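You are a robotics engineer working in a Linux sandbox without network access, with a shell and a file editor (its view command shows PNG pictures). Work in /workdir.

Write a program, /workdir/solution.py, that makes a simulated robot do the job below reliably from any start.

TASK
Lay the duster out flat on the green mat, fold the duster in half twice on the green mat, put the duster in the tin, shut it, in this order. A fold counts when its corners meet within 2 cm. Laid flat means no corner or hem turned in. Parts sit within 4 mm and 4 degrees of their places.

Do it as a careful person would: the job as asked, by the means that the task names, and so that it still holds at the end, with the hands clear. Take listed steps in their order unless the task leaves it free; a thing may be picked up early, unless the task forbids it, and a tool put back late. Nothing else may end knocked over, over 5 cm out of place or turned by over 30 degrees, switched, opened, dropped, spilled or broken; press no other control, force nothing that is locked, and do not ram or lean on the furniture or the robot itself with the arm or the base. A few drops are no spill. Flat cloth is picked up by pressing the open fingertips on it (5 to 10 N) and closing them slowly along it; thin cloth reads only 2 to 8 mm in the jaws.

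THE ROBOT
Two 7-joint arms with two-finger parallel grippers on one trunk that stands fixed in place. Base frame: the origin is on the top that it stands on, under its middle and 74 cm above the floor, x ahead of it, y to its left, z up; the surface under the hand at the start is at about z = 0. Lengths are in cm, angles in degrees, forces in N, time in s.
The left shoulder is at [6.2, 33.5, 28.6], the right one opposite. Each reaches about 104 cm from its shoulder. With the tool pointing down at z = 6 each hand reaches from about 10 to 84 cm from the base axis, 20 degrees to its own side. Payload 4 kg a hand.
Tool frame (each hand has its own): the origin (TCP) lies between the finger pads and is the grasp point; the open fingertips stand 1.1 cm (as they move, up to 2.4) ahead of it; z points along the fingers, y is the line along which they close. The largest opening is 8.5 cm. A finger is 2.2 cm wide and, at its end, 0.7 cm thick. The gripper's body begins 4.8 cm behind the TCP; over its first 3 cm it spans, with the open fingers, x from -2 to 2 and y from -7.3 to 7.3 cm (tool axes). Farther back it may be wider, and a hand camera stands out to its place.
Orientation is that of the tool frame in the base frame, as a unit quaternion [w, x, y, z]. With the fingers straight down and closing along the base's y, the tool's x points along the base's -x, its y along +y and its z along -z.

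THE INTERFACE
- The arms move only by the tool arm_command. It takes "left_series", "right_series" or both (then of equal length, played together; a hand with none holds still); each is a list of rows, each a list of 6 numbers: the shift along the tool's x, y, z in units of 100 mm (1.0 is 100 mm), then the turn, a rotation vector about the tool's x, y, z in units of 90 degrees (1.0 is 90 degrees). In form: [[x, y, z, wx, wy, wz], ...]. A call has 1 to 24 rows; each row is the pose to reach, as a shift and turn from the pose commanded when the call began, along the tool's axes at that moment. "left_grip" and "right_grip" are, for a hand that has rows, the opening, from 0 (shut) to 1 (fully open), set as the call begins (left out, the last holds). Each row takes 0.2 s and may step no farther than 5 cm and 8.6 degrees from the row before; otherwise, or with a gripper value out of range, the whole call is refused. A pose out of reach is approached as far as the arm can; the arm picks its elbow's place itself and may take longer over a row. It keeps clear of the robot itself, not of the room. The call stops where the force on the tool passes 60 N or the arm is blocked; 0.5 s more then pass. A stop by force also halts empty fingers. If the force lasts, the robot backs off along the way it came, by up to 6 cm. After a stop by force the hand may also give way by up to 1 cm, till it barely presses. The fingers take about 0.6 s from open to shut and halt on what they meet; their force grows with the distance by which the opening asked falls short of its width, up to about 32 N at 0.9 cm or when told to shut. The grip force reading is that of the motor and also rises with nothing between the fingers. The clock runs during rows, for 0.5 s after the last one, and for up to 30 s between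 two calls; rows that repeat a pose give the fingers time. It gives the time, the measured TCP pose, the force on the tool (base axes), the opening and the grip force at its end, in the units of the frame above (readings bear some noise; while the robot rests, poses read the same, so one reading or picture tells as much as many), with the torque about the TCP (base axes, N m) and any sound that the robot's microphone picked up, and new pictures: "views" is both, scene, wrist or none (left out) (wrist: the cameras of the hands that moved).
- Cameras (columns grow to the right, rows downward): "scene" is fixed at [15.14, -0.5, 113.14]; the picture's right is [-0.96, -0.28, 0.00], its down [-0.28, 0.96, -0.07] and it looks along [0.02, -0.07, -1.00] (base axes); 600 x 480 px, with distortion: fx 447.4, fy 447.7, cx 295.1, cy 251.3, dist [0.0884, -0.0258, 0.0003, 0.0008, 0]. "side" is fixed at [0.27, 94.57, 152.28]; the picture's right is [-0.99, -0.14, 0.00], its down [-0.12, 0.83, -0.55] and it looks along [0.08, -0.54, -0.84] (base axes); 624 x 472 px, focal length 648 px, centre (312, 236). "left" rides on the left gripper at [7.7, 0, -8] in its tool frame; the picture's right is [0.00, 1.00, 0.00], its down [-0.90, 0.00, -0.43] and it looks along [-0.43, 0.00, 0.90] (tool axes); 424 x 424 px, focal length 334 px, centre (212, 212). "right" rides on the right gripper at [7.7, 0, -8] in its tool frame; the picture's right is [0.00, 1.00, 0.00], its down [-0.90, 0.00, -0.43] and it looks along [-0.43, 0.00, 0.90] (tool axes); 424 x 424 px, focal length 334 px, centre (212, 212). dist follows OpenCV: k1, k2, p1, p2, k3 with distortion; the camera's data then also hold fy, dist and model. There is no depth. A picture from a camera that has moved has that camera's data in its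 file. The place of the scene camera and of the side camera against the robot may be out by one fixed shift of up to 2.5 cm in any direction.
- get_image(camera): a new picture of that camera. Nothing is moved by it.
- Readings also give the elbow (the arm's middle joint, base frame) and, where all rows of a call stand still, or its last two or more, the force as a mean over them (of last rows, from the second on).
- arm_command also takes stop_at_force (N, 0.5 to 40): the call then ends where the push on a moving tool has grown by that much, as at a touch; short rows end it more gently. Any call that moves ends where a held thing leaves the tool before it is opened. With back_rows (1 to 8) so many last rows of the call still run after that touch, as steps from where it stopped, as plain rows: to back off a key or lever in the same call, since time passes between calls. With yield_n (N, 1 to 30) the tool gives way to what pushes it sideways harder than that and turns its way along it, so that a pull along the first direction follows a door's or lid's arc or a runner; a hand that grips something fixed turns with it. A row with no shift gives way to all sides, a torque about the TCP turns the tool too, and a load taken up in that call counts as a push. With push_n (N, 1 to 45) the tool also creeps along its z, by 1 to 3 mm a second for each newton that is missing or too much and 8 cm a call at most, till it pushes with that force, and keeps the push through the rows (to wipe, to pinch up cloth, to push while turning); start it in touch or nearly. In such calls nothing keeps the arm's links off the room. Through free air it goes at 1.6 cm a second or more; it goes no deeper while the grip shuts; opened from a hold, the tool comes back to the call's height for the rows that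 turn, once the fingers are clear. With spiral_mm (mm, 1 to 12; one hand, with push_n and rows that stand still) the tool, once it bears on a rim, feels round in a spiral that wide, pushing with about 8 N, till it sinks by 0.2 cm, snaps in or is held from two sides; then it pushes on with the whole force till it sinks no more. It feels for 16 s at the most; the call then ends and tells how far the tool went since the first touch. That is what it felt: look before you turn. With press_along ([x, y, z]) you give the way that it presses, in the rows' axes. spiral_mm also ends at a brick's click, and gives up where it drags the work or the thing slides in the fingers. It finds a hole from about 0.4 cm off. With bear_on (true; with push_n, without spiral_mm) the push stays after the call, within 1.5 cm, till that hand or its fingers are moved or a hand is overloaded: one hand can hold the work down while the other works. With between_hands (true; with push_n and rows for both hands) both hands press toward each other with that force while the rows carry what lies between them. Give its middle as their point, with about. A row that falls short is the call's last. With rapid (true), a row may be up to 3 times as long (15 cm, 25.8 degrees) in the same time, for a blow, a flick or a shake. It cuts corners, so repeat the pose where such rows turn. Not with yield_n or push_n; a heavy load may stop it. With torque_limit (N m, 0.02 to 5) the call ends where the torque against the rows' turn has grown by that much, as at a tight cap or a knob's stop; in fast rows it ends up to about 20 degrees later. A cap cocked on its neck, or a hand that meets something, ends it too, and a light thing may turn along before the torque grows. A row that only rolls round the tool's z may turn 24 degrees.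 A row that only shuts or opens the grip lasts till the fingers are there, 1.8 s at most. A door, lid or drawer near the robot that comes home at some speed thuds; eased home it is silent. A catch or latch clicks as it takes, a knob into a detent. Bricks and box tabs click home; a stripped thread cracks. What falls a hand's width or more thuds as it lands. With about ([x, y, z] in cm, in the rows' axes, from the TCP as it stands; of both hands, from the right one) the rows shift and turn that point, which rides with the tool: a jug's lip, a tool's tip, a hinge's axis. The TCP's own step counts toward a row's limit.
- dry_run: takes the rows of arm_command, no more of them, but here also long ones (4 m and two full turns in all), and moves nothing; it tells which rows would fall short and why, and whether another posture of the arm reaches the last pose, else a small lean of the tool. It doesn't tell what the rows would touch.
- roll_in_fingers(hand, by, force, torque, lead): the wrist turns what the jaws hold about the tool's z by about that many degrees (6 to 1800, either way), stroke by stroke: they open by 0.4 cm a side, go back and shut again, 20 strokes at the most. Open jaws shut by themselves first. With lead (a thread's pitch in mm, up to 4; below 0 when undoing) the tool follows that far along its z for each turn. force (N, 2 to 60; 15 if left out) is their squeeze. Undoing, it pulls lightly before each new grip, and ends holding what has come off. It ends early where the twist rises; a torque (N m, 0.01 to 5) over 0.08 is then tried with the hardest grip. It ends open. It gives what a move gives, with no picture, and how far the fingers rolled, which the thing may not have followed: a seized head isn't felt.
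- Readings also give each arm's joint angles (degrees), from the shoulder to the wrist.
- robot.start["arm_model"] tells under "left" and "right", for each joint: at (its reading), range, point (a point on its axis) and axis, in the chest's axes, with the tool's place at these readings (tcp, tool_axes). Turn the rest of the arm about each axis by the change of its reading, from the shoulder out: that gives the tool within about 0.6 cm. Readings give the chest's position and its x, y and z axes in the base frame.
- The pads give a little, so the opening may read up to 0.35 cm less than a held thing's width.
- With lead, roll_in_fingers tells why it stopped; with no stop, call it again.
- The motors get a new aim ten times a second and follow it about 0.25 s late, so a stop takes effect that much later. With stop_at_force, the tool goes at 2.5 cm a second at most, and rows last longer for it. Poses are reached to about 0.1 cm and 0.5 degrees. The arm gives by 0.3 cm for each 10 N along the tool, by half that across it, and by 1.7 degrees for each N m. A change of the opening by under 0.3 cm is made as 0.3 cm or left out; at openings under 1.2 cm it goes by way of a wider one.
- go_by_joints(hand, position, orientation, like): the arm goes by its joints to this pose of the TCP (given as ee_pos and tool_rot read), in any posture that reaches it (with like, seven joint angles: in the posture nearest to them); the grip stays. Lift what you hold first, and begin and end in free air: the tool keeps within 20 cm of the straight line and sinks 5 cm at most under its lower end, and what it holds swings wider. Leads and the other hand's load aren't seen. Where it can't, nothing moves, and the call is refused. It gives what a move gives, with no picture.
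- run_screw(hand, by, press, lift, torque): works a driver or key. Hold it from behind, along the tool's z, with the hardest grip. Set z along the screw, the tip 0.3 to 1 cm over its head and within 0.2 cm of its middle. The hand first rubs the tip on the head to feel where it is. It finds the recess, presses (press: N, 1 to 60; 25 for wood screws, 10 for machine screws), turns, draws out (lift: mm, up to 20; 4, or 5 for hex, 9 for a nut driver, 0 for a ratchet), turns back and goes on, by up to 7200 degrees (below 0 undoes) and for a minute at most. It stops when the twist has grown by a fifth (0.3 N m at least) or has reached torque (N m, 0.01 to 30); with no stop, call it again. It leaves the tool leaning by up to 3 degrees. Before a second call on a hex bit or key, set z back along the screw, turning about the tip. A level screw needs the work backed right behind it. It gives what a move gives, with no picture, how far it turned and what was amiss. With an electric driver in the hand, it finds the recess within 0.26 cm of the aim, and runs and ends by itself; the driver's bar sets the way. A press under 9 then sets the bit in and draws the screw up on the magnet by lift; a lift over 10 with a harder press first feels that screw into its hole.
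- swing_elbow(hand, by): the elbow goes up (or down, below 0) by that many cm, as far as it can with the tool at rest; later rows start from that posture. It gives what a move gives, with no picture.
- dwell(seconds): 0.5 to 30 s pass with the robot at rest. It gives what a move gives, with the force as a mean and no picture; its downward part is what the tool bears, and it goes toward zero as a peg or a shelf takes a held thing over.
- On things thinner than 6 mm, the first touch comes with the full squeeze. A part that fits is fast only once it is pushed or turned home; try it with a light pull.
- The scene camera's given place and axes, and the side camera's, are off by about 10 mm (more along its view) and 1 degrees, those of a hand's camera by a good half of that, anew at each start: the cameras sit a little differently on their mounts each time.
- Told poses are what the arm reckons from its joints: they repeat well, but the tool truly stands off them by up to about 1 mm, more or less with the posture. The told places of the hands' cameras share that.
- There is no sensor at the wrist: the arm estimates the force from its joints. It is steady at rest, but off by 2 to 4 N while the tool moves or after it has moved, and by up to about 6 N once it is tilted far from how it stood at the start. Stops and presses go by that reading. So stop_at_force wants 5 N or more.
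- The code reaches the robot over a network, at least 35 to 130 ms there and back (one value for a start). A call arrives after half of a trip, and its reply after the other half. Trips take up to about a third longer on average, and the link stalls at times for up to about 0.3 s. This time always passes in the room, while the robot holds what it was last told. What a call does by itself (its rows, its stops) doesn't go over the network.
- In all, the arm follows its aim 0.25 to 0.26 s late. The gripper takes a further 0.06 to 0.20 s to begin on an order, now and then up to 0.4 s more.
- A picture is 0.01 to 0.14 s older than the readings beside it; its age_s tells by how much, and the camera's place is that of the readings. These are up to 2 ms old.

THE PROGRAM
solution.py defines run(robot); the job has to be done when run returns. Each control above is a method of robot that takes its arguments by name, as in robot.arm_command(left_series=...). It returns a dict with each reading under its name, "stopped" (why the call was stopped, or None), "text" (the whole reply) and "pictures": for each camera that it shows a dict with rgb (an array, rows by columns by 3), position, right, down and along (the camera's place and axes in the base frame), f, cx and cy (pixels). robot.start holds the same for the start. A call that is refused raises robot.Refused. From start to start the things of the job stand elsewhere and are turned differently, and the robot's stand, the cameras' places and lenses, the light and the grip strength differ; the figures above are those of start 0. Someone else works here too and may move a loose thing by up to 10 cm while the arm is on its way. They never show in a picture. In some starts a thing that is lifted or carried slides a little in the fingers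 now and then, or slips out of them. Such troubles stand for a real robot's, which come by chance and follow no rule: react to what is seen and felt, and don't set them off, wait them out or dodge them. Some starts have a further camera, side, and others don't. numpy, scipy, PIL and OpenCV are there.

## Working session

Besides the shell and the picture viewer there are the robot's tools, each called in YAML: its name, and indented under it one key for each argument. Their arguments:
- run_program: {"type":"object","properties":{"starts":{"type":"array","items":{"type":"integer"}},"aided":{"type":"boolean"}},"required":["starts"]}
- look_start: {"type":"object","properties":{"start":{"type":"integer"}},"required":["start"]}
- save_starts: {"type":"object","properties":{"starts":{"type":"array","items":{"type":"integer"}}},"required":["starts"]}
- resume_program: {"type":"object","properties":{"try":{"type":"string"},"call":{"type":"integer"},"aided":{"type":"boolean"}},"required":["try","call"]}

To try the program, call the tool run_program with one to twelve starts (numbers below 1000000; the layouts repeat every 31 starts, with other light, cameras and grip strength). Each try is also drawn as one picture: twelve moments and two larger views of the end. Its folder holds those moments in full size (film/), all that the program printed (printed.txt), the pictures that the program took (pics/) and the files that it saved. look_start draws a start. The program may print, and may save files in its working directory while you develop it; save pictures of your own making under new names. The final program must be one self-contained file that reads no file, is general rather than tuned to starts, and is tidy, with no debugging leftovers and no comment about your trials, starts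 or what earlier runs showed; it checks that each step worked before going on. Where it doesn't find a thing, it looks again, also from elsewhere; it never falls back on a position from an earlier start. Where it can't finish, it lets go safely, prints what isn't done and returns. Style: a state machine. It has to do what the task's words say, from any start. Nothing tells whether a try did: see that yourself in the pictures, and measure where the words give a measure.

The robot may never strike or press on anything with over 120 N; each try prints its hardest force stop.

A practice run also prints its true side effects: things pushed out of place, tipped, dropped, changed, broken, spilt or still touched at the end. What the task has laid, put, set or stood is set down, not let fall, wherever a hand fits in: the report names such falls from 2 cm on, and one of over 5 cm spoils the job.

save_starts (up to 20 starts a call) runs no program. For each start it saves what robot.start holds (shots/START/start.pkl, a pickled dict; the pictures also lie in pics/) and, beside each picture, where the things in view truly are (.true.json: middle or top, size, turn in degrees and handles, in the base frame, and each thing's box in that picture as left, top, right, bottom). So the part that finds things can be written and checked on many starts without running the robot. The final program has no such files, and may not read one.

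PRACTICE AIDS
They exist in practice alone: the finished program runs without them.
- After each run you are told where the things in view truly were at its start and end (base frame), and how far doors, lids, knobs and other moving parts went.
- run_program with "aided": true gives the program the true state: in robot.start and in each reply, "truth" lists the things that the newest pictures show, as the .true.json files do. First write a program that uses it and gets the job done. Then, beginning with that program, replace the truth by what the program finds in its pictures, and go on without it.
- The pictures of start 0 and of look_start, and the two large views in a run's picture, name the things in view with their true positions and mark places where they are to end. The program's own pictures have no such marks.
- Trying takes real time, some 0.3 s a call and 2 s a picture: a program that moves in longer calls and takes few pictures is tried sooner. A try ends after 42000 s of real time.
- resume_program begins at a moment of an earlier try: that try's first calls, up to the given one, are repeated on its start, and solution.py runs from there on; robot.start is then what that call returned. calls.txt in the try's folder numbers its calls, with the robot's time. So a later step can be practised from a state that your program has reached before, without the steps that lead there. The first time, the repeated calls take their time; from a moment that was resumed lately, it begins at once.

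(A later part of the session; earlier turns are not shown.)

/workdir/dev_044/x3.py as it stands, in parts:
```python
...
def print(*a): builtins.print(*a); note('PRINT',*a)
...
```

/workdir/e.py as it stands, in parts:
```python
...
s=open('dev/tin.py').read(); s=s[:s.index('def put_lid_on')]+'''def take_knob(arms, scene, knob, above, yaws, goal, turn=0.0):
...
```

```bash
cd /workdir; cat > t30.py <<'E'
import sys,glob,re,ast,numpy as np
np.set_printoptions(precision=1,suppress=True,floatmode='fixed',sign=' ')
for r in sys.argv[1:]:
  for d in sorted(glob.glob(f'runs/{r}_start*'),key=lambda s:int(s.split('start')[-1])):
    pend=None
    for l in open(d+'/log.txt'):
        if l.startswith('    T'):
            T=np.array(ast.literal_eval(l[6:l.index(' top')])); op=l.split(' open ')[1].split()[0]
            if pend=='go':
                near=np.argsort(T[:,1])[:2]; far=np.argsort(T[:,1])[2:]
                o=[near[np.argmin(T[near,2])],near[np.argmax(T[near,2])],far[np.argmax(T[far,2])],far[np.argmin(T[far,2])]]
                print(out,'f1',(T[o[1]]-T[o[0]])[:2],(T[o[2]]-T[o[3]])[:2]); pend=None
        if l.startswith('== flaws'): q=[float(x) for x in re.findall(r'q([\d.]+)\)',l)]; fl=l.split('->')[1].strip(); P=np.array(re.findall(r'Tip\(\[(\S+), (\S+)\]',l),float); q=np.array(q)[np.argsort(np.arctan2(*(P-P.mean(0)).T[::-1]))]
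        if l.startswith('STATE fold_once'): out=f"{d[5:8]}.{d[14:]:4} q {' '.join(f'{x:.2f}' for x in q)} {fl:12} diag {np.linalg.norm(T[:2]-T[2:],axis=1)} side {np.linalg.norm(T-np.roll(T,1,0),axis=1).min():.1f} {op}"; pend=1
        if l.startswith('STATE fold_twice') and pend: pend='go'
E
python3 t30.py 038 039 040 042 043 044
```

```text
038.0    q 0.00 0.31 0.98 0.86 [0.85 0.82]  diag [ 37.9  37.6] side 25.8 0.97 f1 [ 0.1 -0.3] [-0.4  0.7]
038.3    q 0.60 0.99 0.91 0.83 [0.47 0.35]  diag [ 38.0  39.0] side 26.8 0.98 f1 [-0.1 -0.5] [-0.2 -0.3]
038.6    q 0.90 0.46 0.94 0.97 [0.34 0.80]  diag [ 38.3  38.4] side 26.7 0.99 f1 [ 0.3 -0.1] [-0.1  0.3]
038.7    q 0.98 0.87 0.99 0.83 [0.49 0.33]  diag [ 38.8  38.5] side 27.2 0.98 f1 [ 0.0  0.1] [ 0.0  0.1]
038.8    q 0.95 0.56 0.92 0.95 [0.53 0.44]  diag [ 38.2  38.0] side 26.4 0.98 f1 [ 0.2  0.0] [ 0.5 -0.2]
038.9    q 0.71 0.54 0.95 0.98 [1.38 0.87]  diag [ 36.1  38.2] side 23.9 0.97 f1 [ 0.2 -0.7] [ 0.0  0.0]
038.10   q 1.01 0.98 0.98 0.86 [0.45 0.51]  diag [ 38.4  38.8] side 27.0 0.98 f1 [ 0.2  0.2] [ 0.2 -0.3]
038.12   q 0.64 0.97 0.97 1.00 [0.42 0.29]  diag [ 38.2  39.2] side 27.1 0.98 f1 [ 0.0 -0.4] [ 0.1 -0.2]
038.13   q 1.00 0.98 0.82 0.96 [1.02 0.59]  diag [ 38.6  37.5] side 26.2 0.98 f1 [ 0.1  0.4] [ 0.6 -0.2]
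038.14   q 0.67 0.99 0.98 0.89 [0.73 0.57]  diag [ 38.2  38.5] side 26.6 0.98 f1 [ 0.1  0.0] [ 0.0  0.0]
038.18   q 0.00 0.92 0.94 0.91 [0.28 0.31]  diag [ 38.2  38.7] side 27.1 0.98 f1 [ 0.2 -0.3] [ 0.0 -0.1]
038.26   q 0.00 0.96 0.97 0.78 [0.89 0.65]  diag [ 38.1  38.6] side 26.8 0.97 f1 [ 0.0  0.1] [ 0.1 -0.4]
039.0    q 0.78 0.37 0.95 0.94 [0.44 0.99]  diag [ 38.3  37.6] side 25.7 0.98 f1 [ 0.1  0.0] [-0.3  0.8]
039.3    q 0.00 0.94 0.98 0.96 [1.04 0.46]  diag [ 37.9  38.7] side 26.7 0.97 f1 [ 0.2 -0.4] [-0.1 -0.4]
039.6    q 0.87 0.55 0.98 0.98 [0.39 1.04]  diag [ 38.7  38.0] side 26.7 0.99 f1 [ 0.1 -0.1] [-1.0  0.2]
039.7    q 0.00 0.97 0.94 0.99 [0.49 0.50]  diag [ 38.5  38.6] side 27.0 0.98 f1 [ 0.2 -0.2] [-0.1 -0.1]
039.8    q 1.00 0.97 0.98 0.83 [0.53 0.42]  diag [ 38.2  38.7] side 26.7 0.98 f1 [ 0.0  0.6] [ 0.3 -0.3]
039.9    q 0.93 0.75 0.92 0.84 [0.92 0.54]  diag [ 36.7  38.8] side 24.8 0.98 f1 [ 0.4 -0.4] [ 0.0  0.0]
039.10   q 1.00 0.93 1.01 0.84 [0.25 0.35]  diag [ 38.5  38.9] side 27.2 0.98 f1 [ 0.2  0.1] [ 0.1 -0.2]
039.12   q 1.00 1.01 0.98 0.96 [0.59 0.24]  diag [ 38.2  39.1] side 27.1 0.98 f1 [ 0.1 -0.2] [ 0.3 -0.3]
039.13   q 0.93 0.97 0.87 0.89 [0.38 0.43]  diag [ 38.6  38.4] side 26.5 0.98 f1 [ 0.0 -0.4] [ 0.2 -0.5]
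039.14   q 0.00 0.94 1.00 0.94 [0.47 0.51]  diag [ 38.5  38.7] side 27.1 0.98 f1 [ 0.2 -0.3] [-0.1 -0.3]
039.18   q 0.00 0.94 0.97 0.92 [0.09 0.38]  diag [ 38.5  38.7] side 27.2 0.98 f1 [ 0.2 -0.1] [-0.1 -0.2]
039.26   q 0.99 0.94 0.98 0.19 [0.94 1.32]  diag [ 38.6  37.9] side 26.4 0.99 f1 [ 0.5  2.0] [ 0.1  0.3]
040.125  q 0.99 0.82 0.01 0.51 [0.90 0.78]  diag [ 38.3  37.6] side 25.8 0.98 f1 [ 0.7  1.5] [ 0.2  0.0]
040.126  q 0.97 0.95 0.96 1.01 [0.79 0.57]  diag [ 37.1  38.7] side 25.6 0.98 f1 [ 3.1 -1.0] [ 0.1  1.5]
040.128  q 0.91 1.01 0.96 0.94 [0.77 0.33]  diag [ 38.1  38.8] side 26.8 0.98 f1 [-1.2  0.9] [ 0.2  1.1]
040.129  q 0.72 0.93 0.95 0.83 [0.67 0.35]  diag [ 38.4  38.9] side 27.2 0.98 f1 [ 0.4 -0.3] [-0.5 -0.2]
040.135  q 0.98 0.98 0.96 0.92 [0.32 0.26]  diag [ 38.6  38.9] side 27.3 0.98 f1 [ 0.0  0.0] [-0.1 -0.2]
040.140  q 0.00 0.99 1.01 0.89 [0.85 0.48]  diag [ 38.2  38.5] side 26.8 0.98 f1 [-0.6  1.0] [ 0.4  0.7]
040.141  q 0.00 0.99 0.99 1.00 [0.50 0.37]  diag [ 38.5  38.8] side 27.2 0.98 f1 [ 0.3  0.0] [ 0.1 -0.2]
040.143  q 1.01 0.93 0.66 0.89 [0.72 0.55]  diag [ 37.8  38.3] side 26.6 0.95 f1 [ 0.1  0.2] [-0.1 -0.4]
040.144  q 0.98 0.94 1.00 0.99 [0.24 0.28]  diag [ 38.6  38.7] side 27.1 0.98 f1 [ 0.2  0.0] [ 0.0 -0.1]
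040.145  q 0.96 0.10 0.46 0.72 [0.69 0.97]  diag [ 38.4  37.3] side 26.0 0.98 f1 [ 0.0  0.0] [ 0.1 -0.2]
040.146  q 0.92 0.38 0.91 0.99 [0.76 0.89]  diag [ 38.5  38.1] side 26.6 0.98 f1 [ 0.2  0.1] [ 0.4  0.6]
042.125  q 0.00 0.21 0.99 1.00 [1.73 0.90]  diag [ 39.1  37.3] side 26.6 0.97 f1 [-0.3  1.3] [-0.6 -1.7]
042.126  q 0.00 0.75 1.00 0.98 [0.70 0.63]  diag [ 38.3  38.7] side 26.6 0.98 f1 [ 0.2 -0.3] [-0.2 -0.3]
042.128  q 0.78 0.99 0.99 1.01 [0.95 0.38]  diag [ 38.3  38.9] side 26.7 0.97 f1 [ 0.1 -0.4] [ 0.0 -0.5]
042.129  q 0.81 0.98 1.00 0.86 [0.42 0.28]  diag [ 38.5  38.8] side 27.2 0.97 f1 [ 0.3 -0.1] [ 0.1 -0.3]
042.135  q 0.95 0.94 1.01 0.66 [0.98 0.47]  diag [ 38.1  38.7] side 26.8 0.98 f1 [ 0.0  0.3] [ 0.3 -0.4]
042.139  q 0.00 0.68 0.19 1.01 [1.79 1.22]  diag [ 37.3  38.2] side 26.1 0.97 f1 [ 0.6 -0.3] [-0.5  1.1]
042.140  q 0.00 0.80 0.98 0.87 [0.65 0.45]  diag [ 38.3  38.9] side 27.1 0.98 f1 [ 0.4 -0.4] [-0.2 -0.6]
042.141  q 0.88 0.93 0.99 0.95 [0.67 0.38]  diag [ 38.3  38.9] side 27.1 0.99 f1 [ 0.1 -0.1] [ 0.0 -0.3]
042.143  q 0.00 0.86 0.95 0.93 [0.42 0.47]  diag [ 38.5  38.4] side 26.9 0.97 f1 [ 0.3 -0.2] [-0.2 -0.1]
042.144  q 0.00 0.96 0.98 0.98 [0.12 0.26]  diag [ 38.6  38.9] side 27.2 0.99 f1 [ 0.2 -0.2] [ 0.0 -0.2]
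042.145  q 0.00 1.00 0.95 0.95 [0.85 0.34]  diag [ 38.3  38.9] side 27.0 0.98 f1 [ 0.1 -0.2] [-0.1 -0.4]
042.146  q 1.00 0.84 0.92 1.01 [0.82 0.97]  diag [ 38.6  38.0] side 26.4 0.98 f1 [ 0.1 -0.2] [-0.1  0.3]
043.126  q 0.72 0.70 0.98 1.01 [1.16 0.80]  diag [ 36.3  38.5] side 24.9 0.97 f1 [ 0.0  0.0] [ 1.8  1.6]
043.128  q 0.00 0.93 1.00 0.56 [1.41 0.33]  diag [ 37.7  39.3] side 26.7 0.98 f1 [ 0.1  0.0] [-0.2 -0.1]
043.129  q 0.00 0.97 0.96 0.87 [0.26 0.26]  diag [ 38.5  39.0] side 27.1 0.98 f1 [ 0.2 -0.3] [ 0.0 -0.3]
043.135  q 1.00 0.89 0.87 1.00 [0.61 0.38]  diag [ 38.6  38.7] side 26.6 0.98 f1 [ 0.0 -0.4] [ 0.1 -0.6]
043.139  q 0.94 0.20 0.93 0.96 [1.30 1.01]  diag [ 37.9  37.6] side 25.7 0.98 f1 [ 0.0  0.1] [ 0.2  0.2]
043.140  q 0.91 0.88 0.94 0.98 [0.24 0.50]  diag [ 38.5  39.0] side 27.2 0.99 f1 [ 0.1 -0.2] [ 0.1 -0.1]
043.141  q 0.00 1.01 0.99 1.00 [0.52 0.38]  diag [ 38.4  38.9] side 27.2 0.97 f1 [ 0.4 -0.3] [ 0.0 -0.3]
043.143  q 0.91 0.82 0.81 0.98 [0.62 0.55]  diag [ 37.8  38.1] side 25.8 0.94 f1 [ 2.9  0.1] [ 2.2 -0.4]
043.144  q 0.97 0.96 0.96 0.97 [0.08 0.39]  diag [ 38.5  38.9] side 27.2 0.98 f1 [ 0.2 -0.2] [ 0.0 -0.2]
043.145  q 0.00 0.98 0.99 0.89 [0.64 0.59]  diag [ 38.4  38.6] side 26.8 0.98 f1 [ 0.2  0.0] [ 0.0 -0.1]
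044.155  q 1.01 0.38 0.99 1.01 [0.72 0.64]  diag [ 38.3  37.6] side 26.1 0.98 f1 [ 0.3 -0.4] [-1.5  0.5]
044.157  q 0.95 0.95 1.01 0.66 [0.80 0.60]  diag [ 38.3  38.4] side 26.7 0.97 f1 [ 0.1  0.1] [-0.3 -0.6]
044.158  q 0.74 0.97 0.95 0.90 [0.63 0.36]  diag [ 38.2  38.9] side 27.1 0.98 f1 [-0.1 -0.3] [ 0.1 -0.3]
044.160  q 0.00 0.88 0.98 1.00 [1.01 0.43]  diag [ 38.3  39.0] side 26.9 0.99 f1 [ 0.0  0.0] [-0.1 -0.2]
044.161  q 0.95 0.15 0.92 0.93 [0.32 1.11]  diag [ 38.4  38.6] side 26.8 0.98 f1 [ 0.2 -0.3] [-1.4  1.1]
044.162  q 0.00 0.92 1.00 0.99 [0.67 0.40]  diag [ 38.6  38.6] side 27.1 0.99 f1 [ 0.2 -0.1] [ 0.0  0.0]
044.163  q 1.01 0.92 1.01 0.93 [-0.01 0.27] diag [ 38.6  38.6] side 27.0 0.99 f1 [ 0.1 -0.1] [ 0.1 -0.3]
044.165  q 0.00 1.01 1.01 0.87 [0.58 0.50]  diag [ 38.6  38.7] side 27.0 0.98 f1 [ 0.0  0.2] [ 0.0 -0.1]
044.167  q 0.99 0.70 0.98 0.96 [0.72 0.33]  diag [ 38.4  39.1] side 27.0 0.99 f1 [ 0.4 -0.4] [-0.1 -0.5]
044.169  q 1.01 1.01 0.99 0.88 [0.80 0.43]  diag [ 38.4  38.4] side 26.9 0.98 f1 [ 0.2  0.1] [-0.2 -0.2]
044.173  q 0.00 0.84 0.97 0.94 [0.37 0.34]  diag [ 38.1  38.9] side 27.1 0.98 f1 [ 0.2 -0.2] [ 0.1 -0.2]
044.181  q 0.91 0.91 0.99 0.99 [1.38 0.51]  diag [ 39.1  37.3] side 26.0 0.96 f1 [-0.2 -0.5] [ 0.2 -0.6]
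```

```bash
cd /workdir; cat sub.py; cat dev/fake.py | head -100; cat dev/scene.py | sed -n 1,126p
```

```text
def sub(f,a,b):
    f='/workdir/dev/'+f+'.py'; s=open(f).read(); assert s.count(a)==1,(f,a,s.count(a)); open(f,'w').write(s.replace(a,b))
def cut(f,a,b,new):
    f='/workdir/dev/'+f+'.py'; s=open(f).read(); assert s.count(a)==1,(f,a,s.count(a)); i=s.index(a); j=s.index(b,i+1) if b else len(s); open(f,'w').write(s[:i]+new+s[j:])
# kinematic stand-in for the robot with a crude renderer, to check plans offline:  fake.py LAYOUT
import numpy as np,pickle,copy,sys,cv2,json,time
from scipy.spatial.transform import Rotation as Rot
class Fake:
    class Refused(Exception): pass
    def __init__(s,n,S,flat=None):
        s.S=S; start=pickle.load(open(f'/workdir/shots/{n}/start.pkl','rb')); T={t['name']:t for t in json.load(open(f'/workdir/shots/{n}/pics/000_scene.true.json'))['things']}
        s.pics=start['pictures']; s.r={k:v for k,v in start.items() if k not in('pictures','arm_model')}; s.r.update(stopped=None,text=''); s.t=0
        s.tin=S.Rect(T['tin']['centre'],T['tin']['yaw'],18.6,5); s.lid=S.Rect(T['tin lid']['centre'],T['tin lid']['yaw'],18.8,1.5)
        c=np.array(T['duster']['own_corners'])[:,:2]; d=c[3]-c[2]; d/=np.linalg.norm(d); n_=np.array([d[1],-d[0]]); m=(c[2]+c[3])/2
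        s.poly=np.array([c[2],c[2]+6*(d+n_),m+7*n_,c[3]+6*(n_-d),c[3],c[3]-6*(n_+d),m-8*n_,c[2]+6*(d-n_)]); s.own=[6,7,0,4]
        if flat: s.poly=S.Rect(flat[:2],flat[2],flat[3:5]).corners(); s.own=[0,1,2,3]
        s.rng=np.random.default_rng(n); s.held={}; s.start=s.reply(['scene','left','right'])
    def picture(s,c):
        S=s.S; p=dict(s.pics[c])
        if c in S.HANDS:
            P,R=s.tcp(c); p.update(position=(P+R@[7.7,0,-8]).tolist(),right=R[:,1].tolist(),down=(R@[-.9026,0,-.4305]).tolist(),along=(R@[-.4305,0,.9026]).tolist())
        p.pop('dist',None); H,W=p['rgb'].shape[:2]; v,u=np.indices((H,W)); A=np.array([p['right'],p['down'],p['along']])
        ray=np.dstack([(u-p['cx'])/p['f'],(v-p['cy'])/p.get('fy',p['f']),np.ones((H,W))])@A; o=np.array(p['position'])
        g=lambda z:o[:2]+ray[...,:2]*((z-o[2])/np.minimum(ray[...,2:],-1e-3))
        im=np.full((H,W,3),150,np.uint8); im[S.Rect((15,17),0,(36.6,37.6)).outside(g(.2))<0]=(40,100,65)
        for z in(0,2.5,5): im[s.tin.outside(g(z))<0]=(30,50,105)
        G=np.zeros((1400,1400),np.uint8); cv2.fillPoly(G,[np.int32((s.poly+60)*10)],1); q=np.clip((g(.3)+60)*10+.5,0,1399).astype(int); im[(G[q[...,1],q[...,0]]>0)&((s.tin.outside(g(5))<-.5)|(s.tin.outside(s.poly.mean(0))>0))]=(170,130,20)
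        for z in(s.lid.top-1.5,s.lid.top): im[s.lid.outside(g(z))<0]=(30,50,105)
        im[np.linalg.norm(g(s.lid.top+1.2)-s.lid.centre,axis=-1)<1.4]=160
        p['rgb']=im; return p
    def tcp(s,h): w,x,y,z=s.r[h+'_tool_rot']; return np.array(s.r[h+'_ee_pos']),Rot.from_quat([x,y,z,w]).as_matrix()
    def where(s,h): a=s.S.Arms.__new__(s.S.Arms); a.reading=s.r; return a.where(h)
    def reply(s,cams):
        s.r['time']=round(s.t,1)
        return dict(copy.deepcopy(s.r),pictures={c:s.picture(c) for c in cams},truth=[dict(name='duster',centre=s.poly.mean(0).tolist(),own_corners=np.c_[s.poly[s.own],[.3]*4].round(1).tolist(),top_z=1,lies_open=.5),dict(name='tin',top=0)]+[dict(name=k,centre=b.centre.round(2).tolist(),yaw=b.yaw,tilt=0) for k,b in(('tin',s.tin),('tin lid',s.lid))] if cams else [])
    def _set(s,h,p,R):
        S=s.S; x,y,z,w=Rot.from_matrix(R).as_quat(); s.r[h+'_ee_pos']=p.round(2).tolist(); s.r[h+'_tool_rot']=[w,x,y,z]
        q,e,_=S.posture(h,s.where(h)); s.r[h+'_joint angles']=(q[0]*S.MIRROR[h]).tolist(); s.r[h+'_elbow']=e[0].tolist()
    def arm_command(s,**k):
        S=s.S; s.top=0; s.r['stopped']=None; hs=[h for h in S.HANDS if h+'_series' in k]; old={h:s.where(h) for h in hs}
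        for h in hs:
            rows=np.array(k[h+'_series']); p,R=s.tcp(h); z=np.vstack([np.zeros(6),rows]); m=3 if k.get('rapid') else 1
            Q=Rot.from_rotvec(z[:,3:]*90,degrees=True); w=old[h]
            if len(rows)>24 or np.linalg.norm(np.diff(z[:,:3],axis=0),axis=1).max()>.5*m or np.degrees((Q[:-1].inv()*Q[1:]).magnitude()).max()>8.6*m: raise s.Refused('step')
            if h+'_grip' in k:
                s.r[h+'_grip_width']=k[h+'_grip']*8.5
                if k[h+'_grip']>.05: s.held.pop(h,None)
                elif h not in s.held:
                    if w[2]<1.9 and cv2.pointPolygonTest(np.float32(s.poly),tuple(map(float,w[:2])),True)>-.5: s.held[h]='poly'
                    elif np.linalg.norm(w[:2]-s.lid.centre)<1.5: s.held[h]='lid'
                    elif abs(s.tin.outside(w[:2]))<1.5: s.held[h]='tin'
                if h in s.held: s.r[h+'_grip_width']=dict(poly=1.2 if cv2.contourArea(np.float32(s.poly))<450 and len(s.poly)==4 else .22,tin=.4,lid=2.5)[s.held[h]]
            for r in rows: s._set(h,p+R@r[:3]*10,R@Rot.from_rotvec(r[3:]*90,degrees=True).as_matrix()); s.top=max(s.top,s.where(h)[2])
            floor={'tin':2.2,'lid':1.7+4.3*(S.dist(s.where(h)[:2],s.tin.centre)<3)}.get(s.held.get(h),.3)
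            if 'stop_at_force' in k and s.where(h)[2]<floor: p,R=s.tcp(h); s._set(h,p+[0,0,floor-s.where(h)[2]],R); s.r['stopped']='force'
            if 'push_n' in k and h+'_grip' not in k and h not in s.held and S.dist(old[h][:2],s.where(h)[:2])>.5:
                w=s.where(h); t=np.radians(np.clip(w[3]-old[h][3],-2,9)); s.poly=(s.poly-old[h][:2])@np.array([[np.cos(t),np.sin(t)],[-np.sin(t),np.cos(t)]])+w[:2]
        cloth=[h for h in s.held if s.held[h]=='poly']
        if len(cloth)==2 and len(hs)==2:
            a,b=s.where('left'),s.where('right'); m=(a+b)[:2]/2; d=(a-b)[:2]/S.dist(a[:2],b[:2]); n=np.array([d[1],-d[0]]); mv=m-(old['left']+old['right'])[:2]/2
            if abs(mv@n)>2: s.dirn=n*np.sign(mv@n)
            if max(a[2],b[2])>1.9 and abs(mv@n)>0: s.high=max(s.top,getattr(s,'high',0))
            wide=S.dist(a[:2],b[:2])>17; rnd=lambda k:s.rng.normal(size=2)*k
            if min(a[2],b[2])<3.8 and getattr(s,'high',0)>8:
                if s.high>28: r=S.Rect(m-9.4*s.dirn+rnd(1),S.heading(d)+rnd(3)[0],27.7)
                elif wide: r=S.Rect(m-5.2*s.dirn+rnd(.5),S.heading(d)+rnd(1.5)[0],(28,14.2))
                elif s.high>18: r=S.Rect(s.tin.centre,s.tin.yaw,14.2)
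                else: r=S.Rect(m-5.2*s.dirn+rnd(.5),S.heading(d)+rnd(2)[0],14.2)
                s.poly=r.corners(); s.own=[0,1,2,3]; s.high=0
        else:
            for h in hs:
                if h in s.held:
                    w=s.where(h); t=np.radians(w[3]-old[h][3]); R=np.array([[np.cos(t),np.sin(t)],[-np.sin(t),np.cos(t)]])
                    if s.held[h]=='poly':
                        area=cv2.contourArea(np.float32(s.poly))
                        if len(s.poly)==4 and area<250:
                            if s.tin.outside(w[:2])<0 and w[2]<4: s.poly=S.Rect(s.tin.centre,s.tin.yaw,14.2).corners()
                        elif len(s.poly)==4 and area<450:
                            if s.top>8 and 1.8<w[2]<4: s.poly=S.Rect(w[:2]+[0,2.2],0,14.2).corners()
                        elif len(cloth)==1 and S.dist(w[:2],old[h][:2])>12:
                            u=S.unit(-95+s.rng.normal()*8); v=np.array([-u[1],u[0]]); c=w[:2]
                            u=S.unit(-108+s.rng.normal()*5); v=np.array([-u[1],u[0]]); s.poly=np.array([c-2*u,c+8*u-4*v,c+22*u-9*v,c+36*u,c+20*u+16*v,c+14*u+10*v,c+9*u+5*v]); s.own=[0,2,3,4]
                    else:
                        b=getattr(s,s.held[h]); b.centre=(b.centre-old[h][:2])@R+w[:2]; b.yaw+=np.degrees(t)
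                        if s.held[h]=='lid': b.top+=w[2]-old[h][2]
        s.t+=len(rows)*.2+.6; v=k.get('views','none')
        return s.reply((hs if v in('wrist','both') else [])+(['scene'] if v in('scene','both') else []))
    def go_by_joints(s,hand,position,orientation,like):
        w,x,y,z=orientation; s.r[hand+'_joint angles']=like; s._set(hand,np.array(position),Rot.from_quat([x,y,z,w]).as_matrix()); return s.reply([])
    def dwell(s,seconds): s.t+=seconds; return s.reply([])
    def get_image(s,camera): r=s.reply([camera]); return dict(time=None,pictures=r['pictures'],text='',truth=r['truth'])
if __name__=='__main__':
    import os; sys.path.insert(0,'/workdir'); import solution as S
    n=int(sys.argv[1]); d=f'/workdir/runs/fake_start{n}'; os.system(f'rm -rf {d}; mkdir -p {d}'); os.chdir(d)
    f=Fake(n%31,S,[float(v) for v in sys.argv[2:]]); t=time.process_time(); S.run(f); print('sim',round(f.t),'cpu',round(time.process_time()-t))


# ---------------------------------------------------------------- the things

PARK = {"left": pose((20, 62), 31, 60), "right": pose((46, -36), 24, 0)}
ROOM = [Rect((115, 0), 0, (100, 400), 200), Rect((0, -111), 0, (400, 100), 200), Rect((50, 92), 0, (28, 100), 32)]
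SEARCH = np.array([(36, -20), (42, 4), (30, -40), (18, -14), (24, 18)], float)
TIN_SIDE, TIN_HEIGHT, TIN_WALL = 18.6, 5.0, 0.5
LID_HEIGHT = 1.5


class Scene:
    """Finds the things and keeps where they were last seen."""

    def __init__(self, arms, eyes):
        self.arms, self.eyes = arms, eyes
        self.mat = self.tin = self.lid = self.duster = None
        self.mind()

    def mind(self, *boxes):
        """Sets which boxes the arms keep clear of, besides the room."""
        self.arms.boxes = ROOM + list(boxes)

    def park(self, hand):
        if dist(self.arms.where(hand)[:3], PARK[hand][:3]) > 2:
            self.arms.travel(hand, unwound(hand, PARK[hand]))

    def overview(self, colour, least):
        """A colour's largest patch on the work top, from the fixed camera, if need be with the arms aside."""
        for aside in ((), HANDS):
            for hand in aside:
                self.park(hand)
            chart = Chart([self.eyes.snap("scene")], colour, (25, -10), 48, 0.5).keep_largest(2.0)
            if chart.area > least:
                return chart
        return None

    def find_mat(self):
        """Finds the mat, and by it how the hand cameras sit on their mounts."""
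        seen = self.overview("green", 700)
        if seen is None:
            raise Trouble("the mat is not in sight")
        rough = bounding(seen.rim, 0.2)
        corner = max(rough.corners(), key=lambda c: c[0] - c[1])
        near = corner + (rough.centre - corner) * 0.35
        views = {"left": ((near, 32, 8, -140), (near, 26, 8, 50), (rough.centre, 56, 18, -40)),
                 "right": ((rough.centre, 56, 18, 70), (near, 26, 8, -30), (near, 32, 8, 170))}
        sights = []
        for hand, places in views.items():
            self.park(OTHER[hand])
            sights += [(hand, self.eyes.look(hand, *place)) for place in places]
        wide = Chart([sights[2][1], sights[3][1]], "green", rough.centre, 35, 0.4).keep_largest(1.5)
        if wide.area < 700:
            raise Trouble("the mat is not in sight")
        mat, fixes = calibrate(sights, bounding(wide.rim, 0.2))
        self.mat = mat.facing(0)
        self.eyes.fixes.update(fixes)

    def find_boxes(self):
        """Finds the tin and its lid, from as many places as that takes."""
        self.park("left")
        sights = []
        for place in SEARCH:
            sights.append(self.eyes.look("right", place, 62, 20))
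            found = {knob: square for square, knob in find_squares(sights, TIN_SIDE, (30, -15), 45, 0.45)}
            if len(found) == 2:
                self.tin, self.lid = fit_box(sights, found[False], TIN_HEIGHT)[0], fit_box(sights, found[True], LID_HEIGHT)[0]
                return self.mind(self.tin, self.lid)
        raise Trouble("the tin and its lid are not both in sight")

    def measure(self, box):
        """Looks closely at a box that was seen before, and follows it if it has been moved."""
        self.park("left")
        for turn in (None, None, 120):
            sight = self.eyes.look("right", box.centre, 32 + box.top, 12, turn and self.arms.where("right")[3] + turn)
            before = box.centre
            if self.follow(box, [sight]) > 0.6 and dist(box.centre, before) < 4:
                return sight
        self.find_boxes()
        raise Trouble("the tin or its lid was not where it had been")

    def find_knob(self):
        """The place of the lid's knob, however the lid lies, as seen from straight above."""
        self.park("left")
        for place in ((self.tin.centre + self.lid.centre) / 2, self.tin.centre, self.lid.centre, *SEARCH):
            for height, reach in ((56, 28), (32, 9)):
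                place = place if place is None else knob_in(self.eyes.look("right", place, height, reach / 2), place, reach)
            if place is not None:
                return place
        raise Trouble("the lid is not in sight")

    @staticmethod
    def follow(box, sights):
        """Fits a box's place to sights; gives the share of its outline that they bear out."""
        guesses = [box] + [square for square, _ in find_squares(sights, TIN_SIDE, box.centre, 13, 0.15)[:1]]
        fit, share = max((fit_box(sights, guess, box.top) for guess in guesses), key=lambda f: f[1])
        if share > 0.25:
            box.centre, box.yaw = fit.centre, nearest(fit.yaw, box.yaw, 90)
        return share

    def find_duster(self):
        """The duster's outline, from as many places as it takes to see nearly all of it."""
        if self.duster is None:
            seen = self.overview("yellow", 40)
            self.duster = SEARCH[0] if seen is None else seen.rim.mean(0)
        hand = "left" if self.duster[1] < -8 and self.duster[0] < 25 else "right"
        self.park(OTHER[hand])
        sights, places = [], list(SEARCH)
        while len(sights) < 3 and places:
            yaw = self.arms.where(hand)[3] + 110 if sights else None
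            sights.append(self.eyes.look(hand, self.duster, 48, 16, yaw))
            outline = Outline(sights, self.duster, 30)
            if outline.area < 60:
                sights, self.duster = [], places.pop(0)
                continue
            self.duster = outline.centre
            if outline.open.mean() > 0.95:
                break
        if not sights:
            self.duster = None
            raise Trouble("the duster is not in sight")
        return outline

    def support(self, xy):
        """The height of what cloth lies on at a place."""
        return self.lid.top if self.lid.outside(xy) < 1 else 0.0
```

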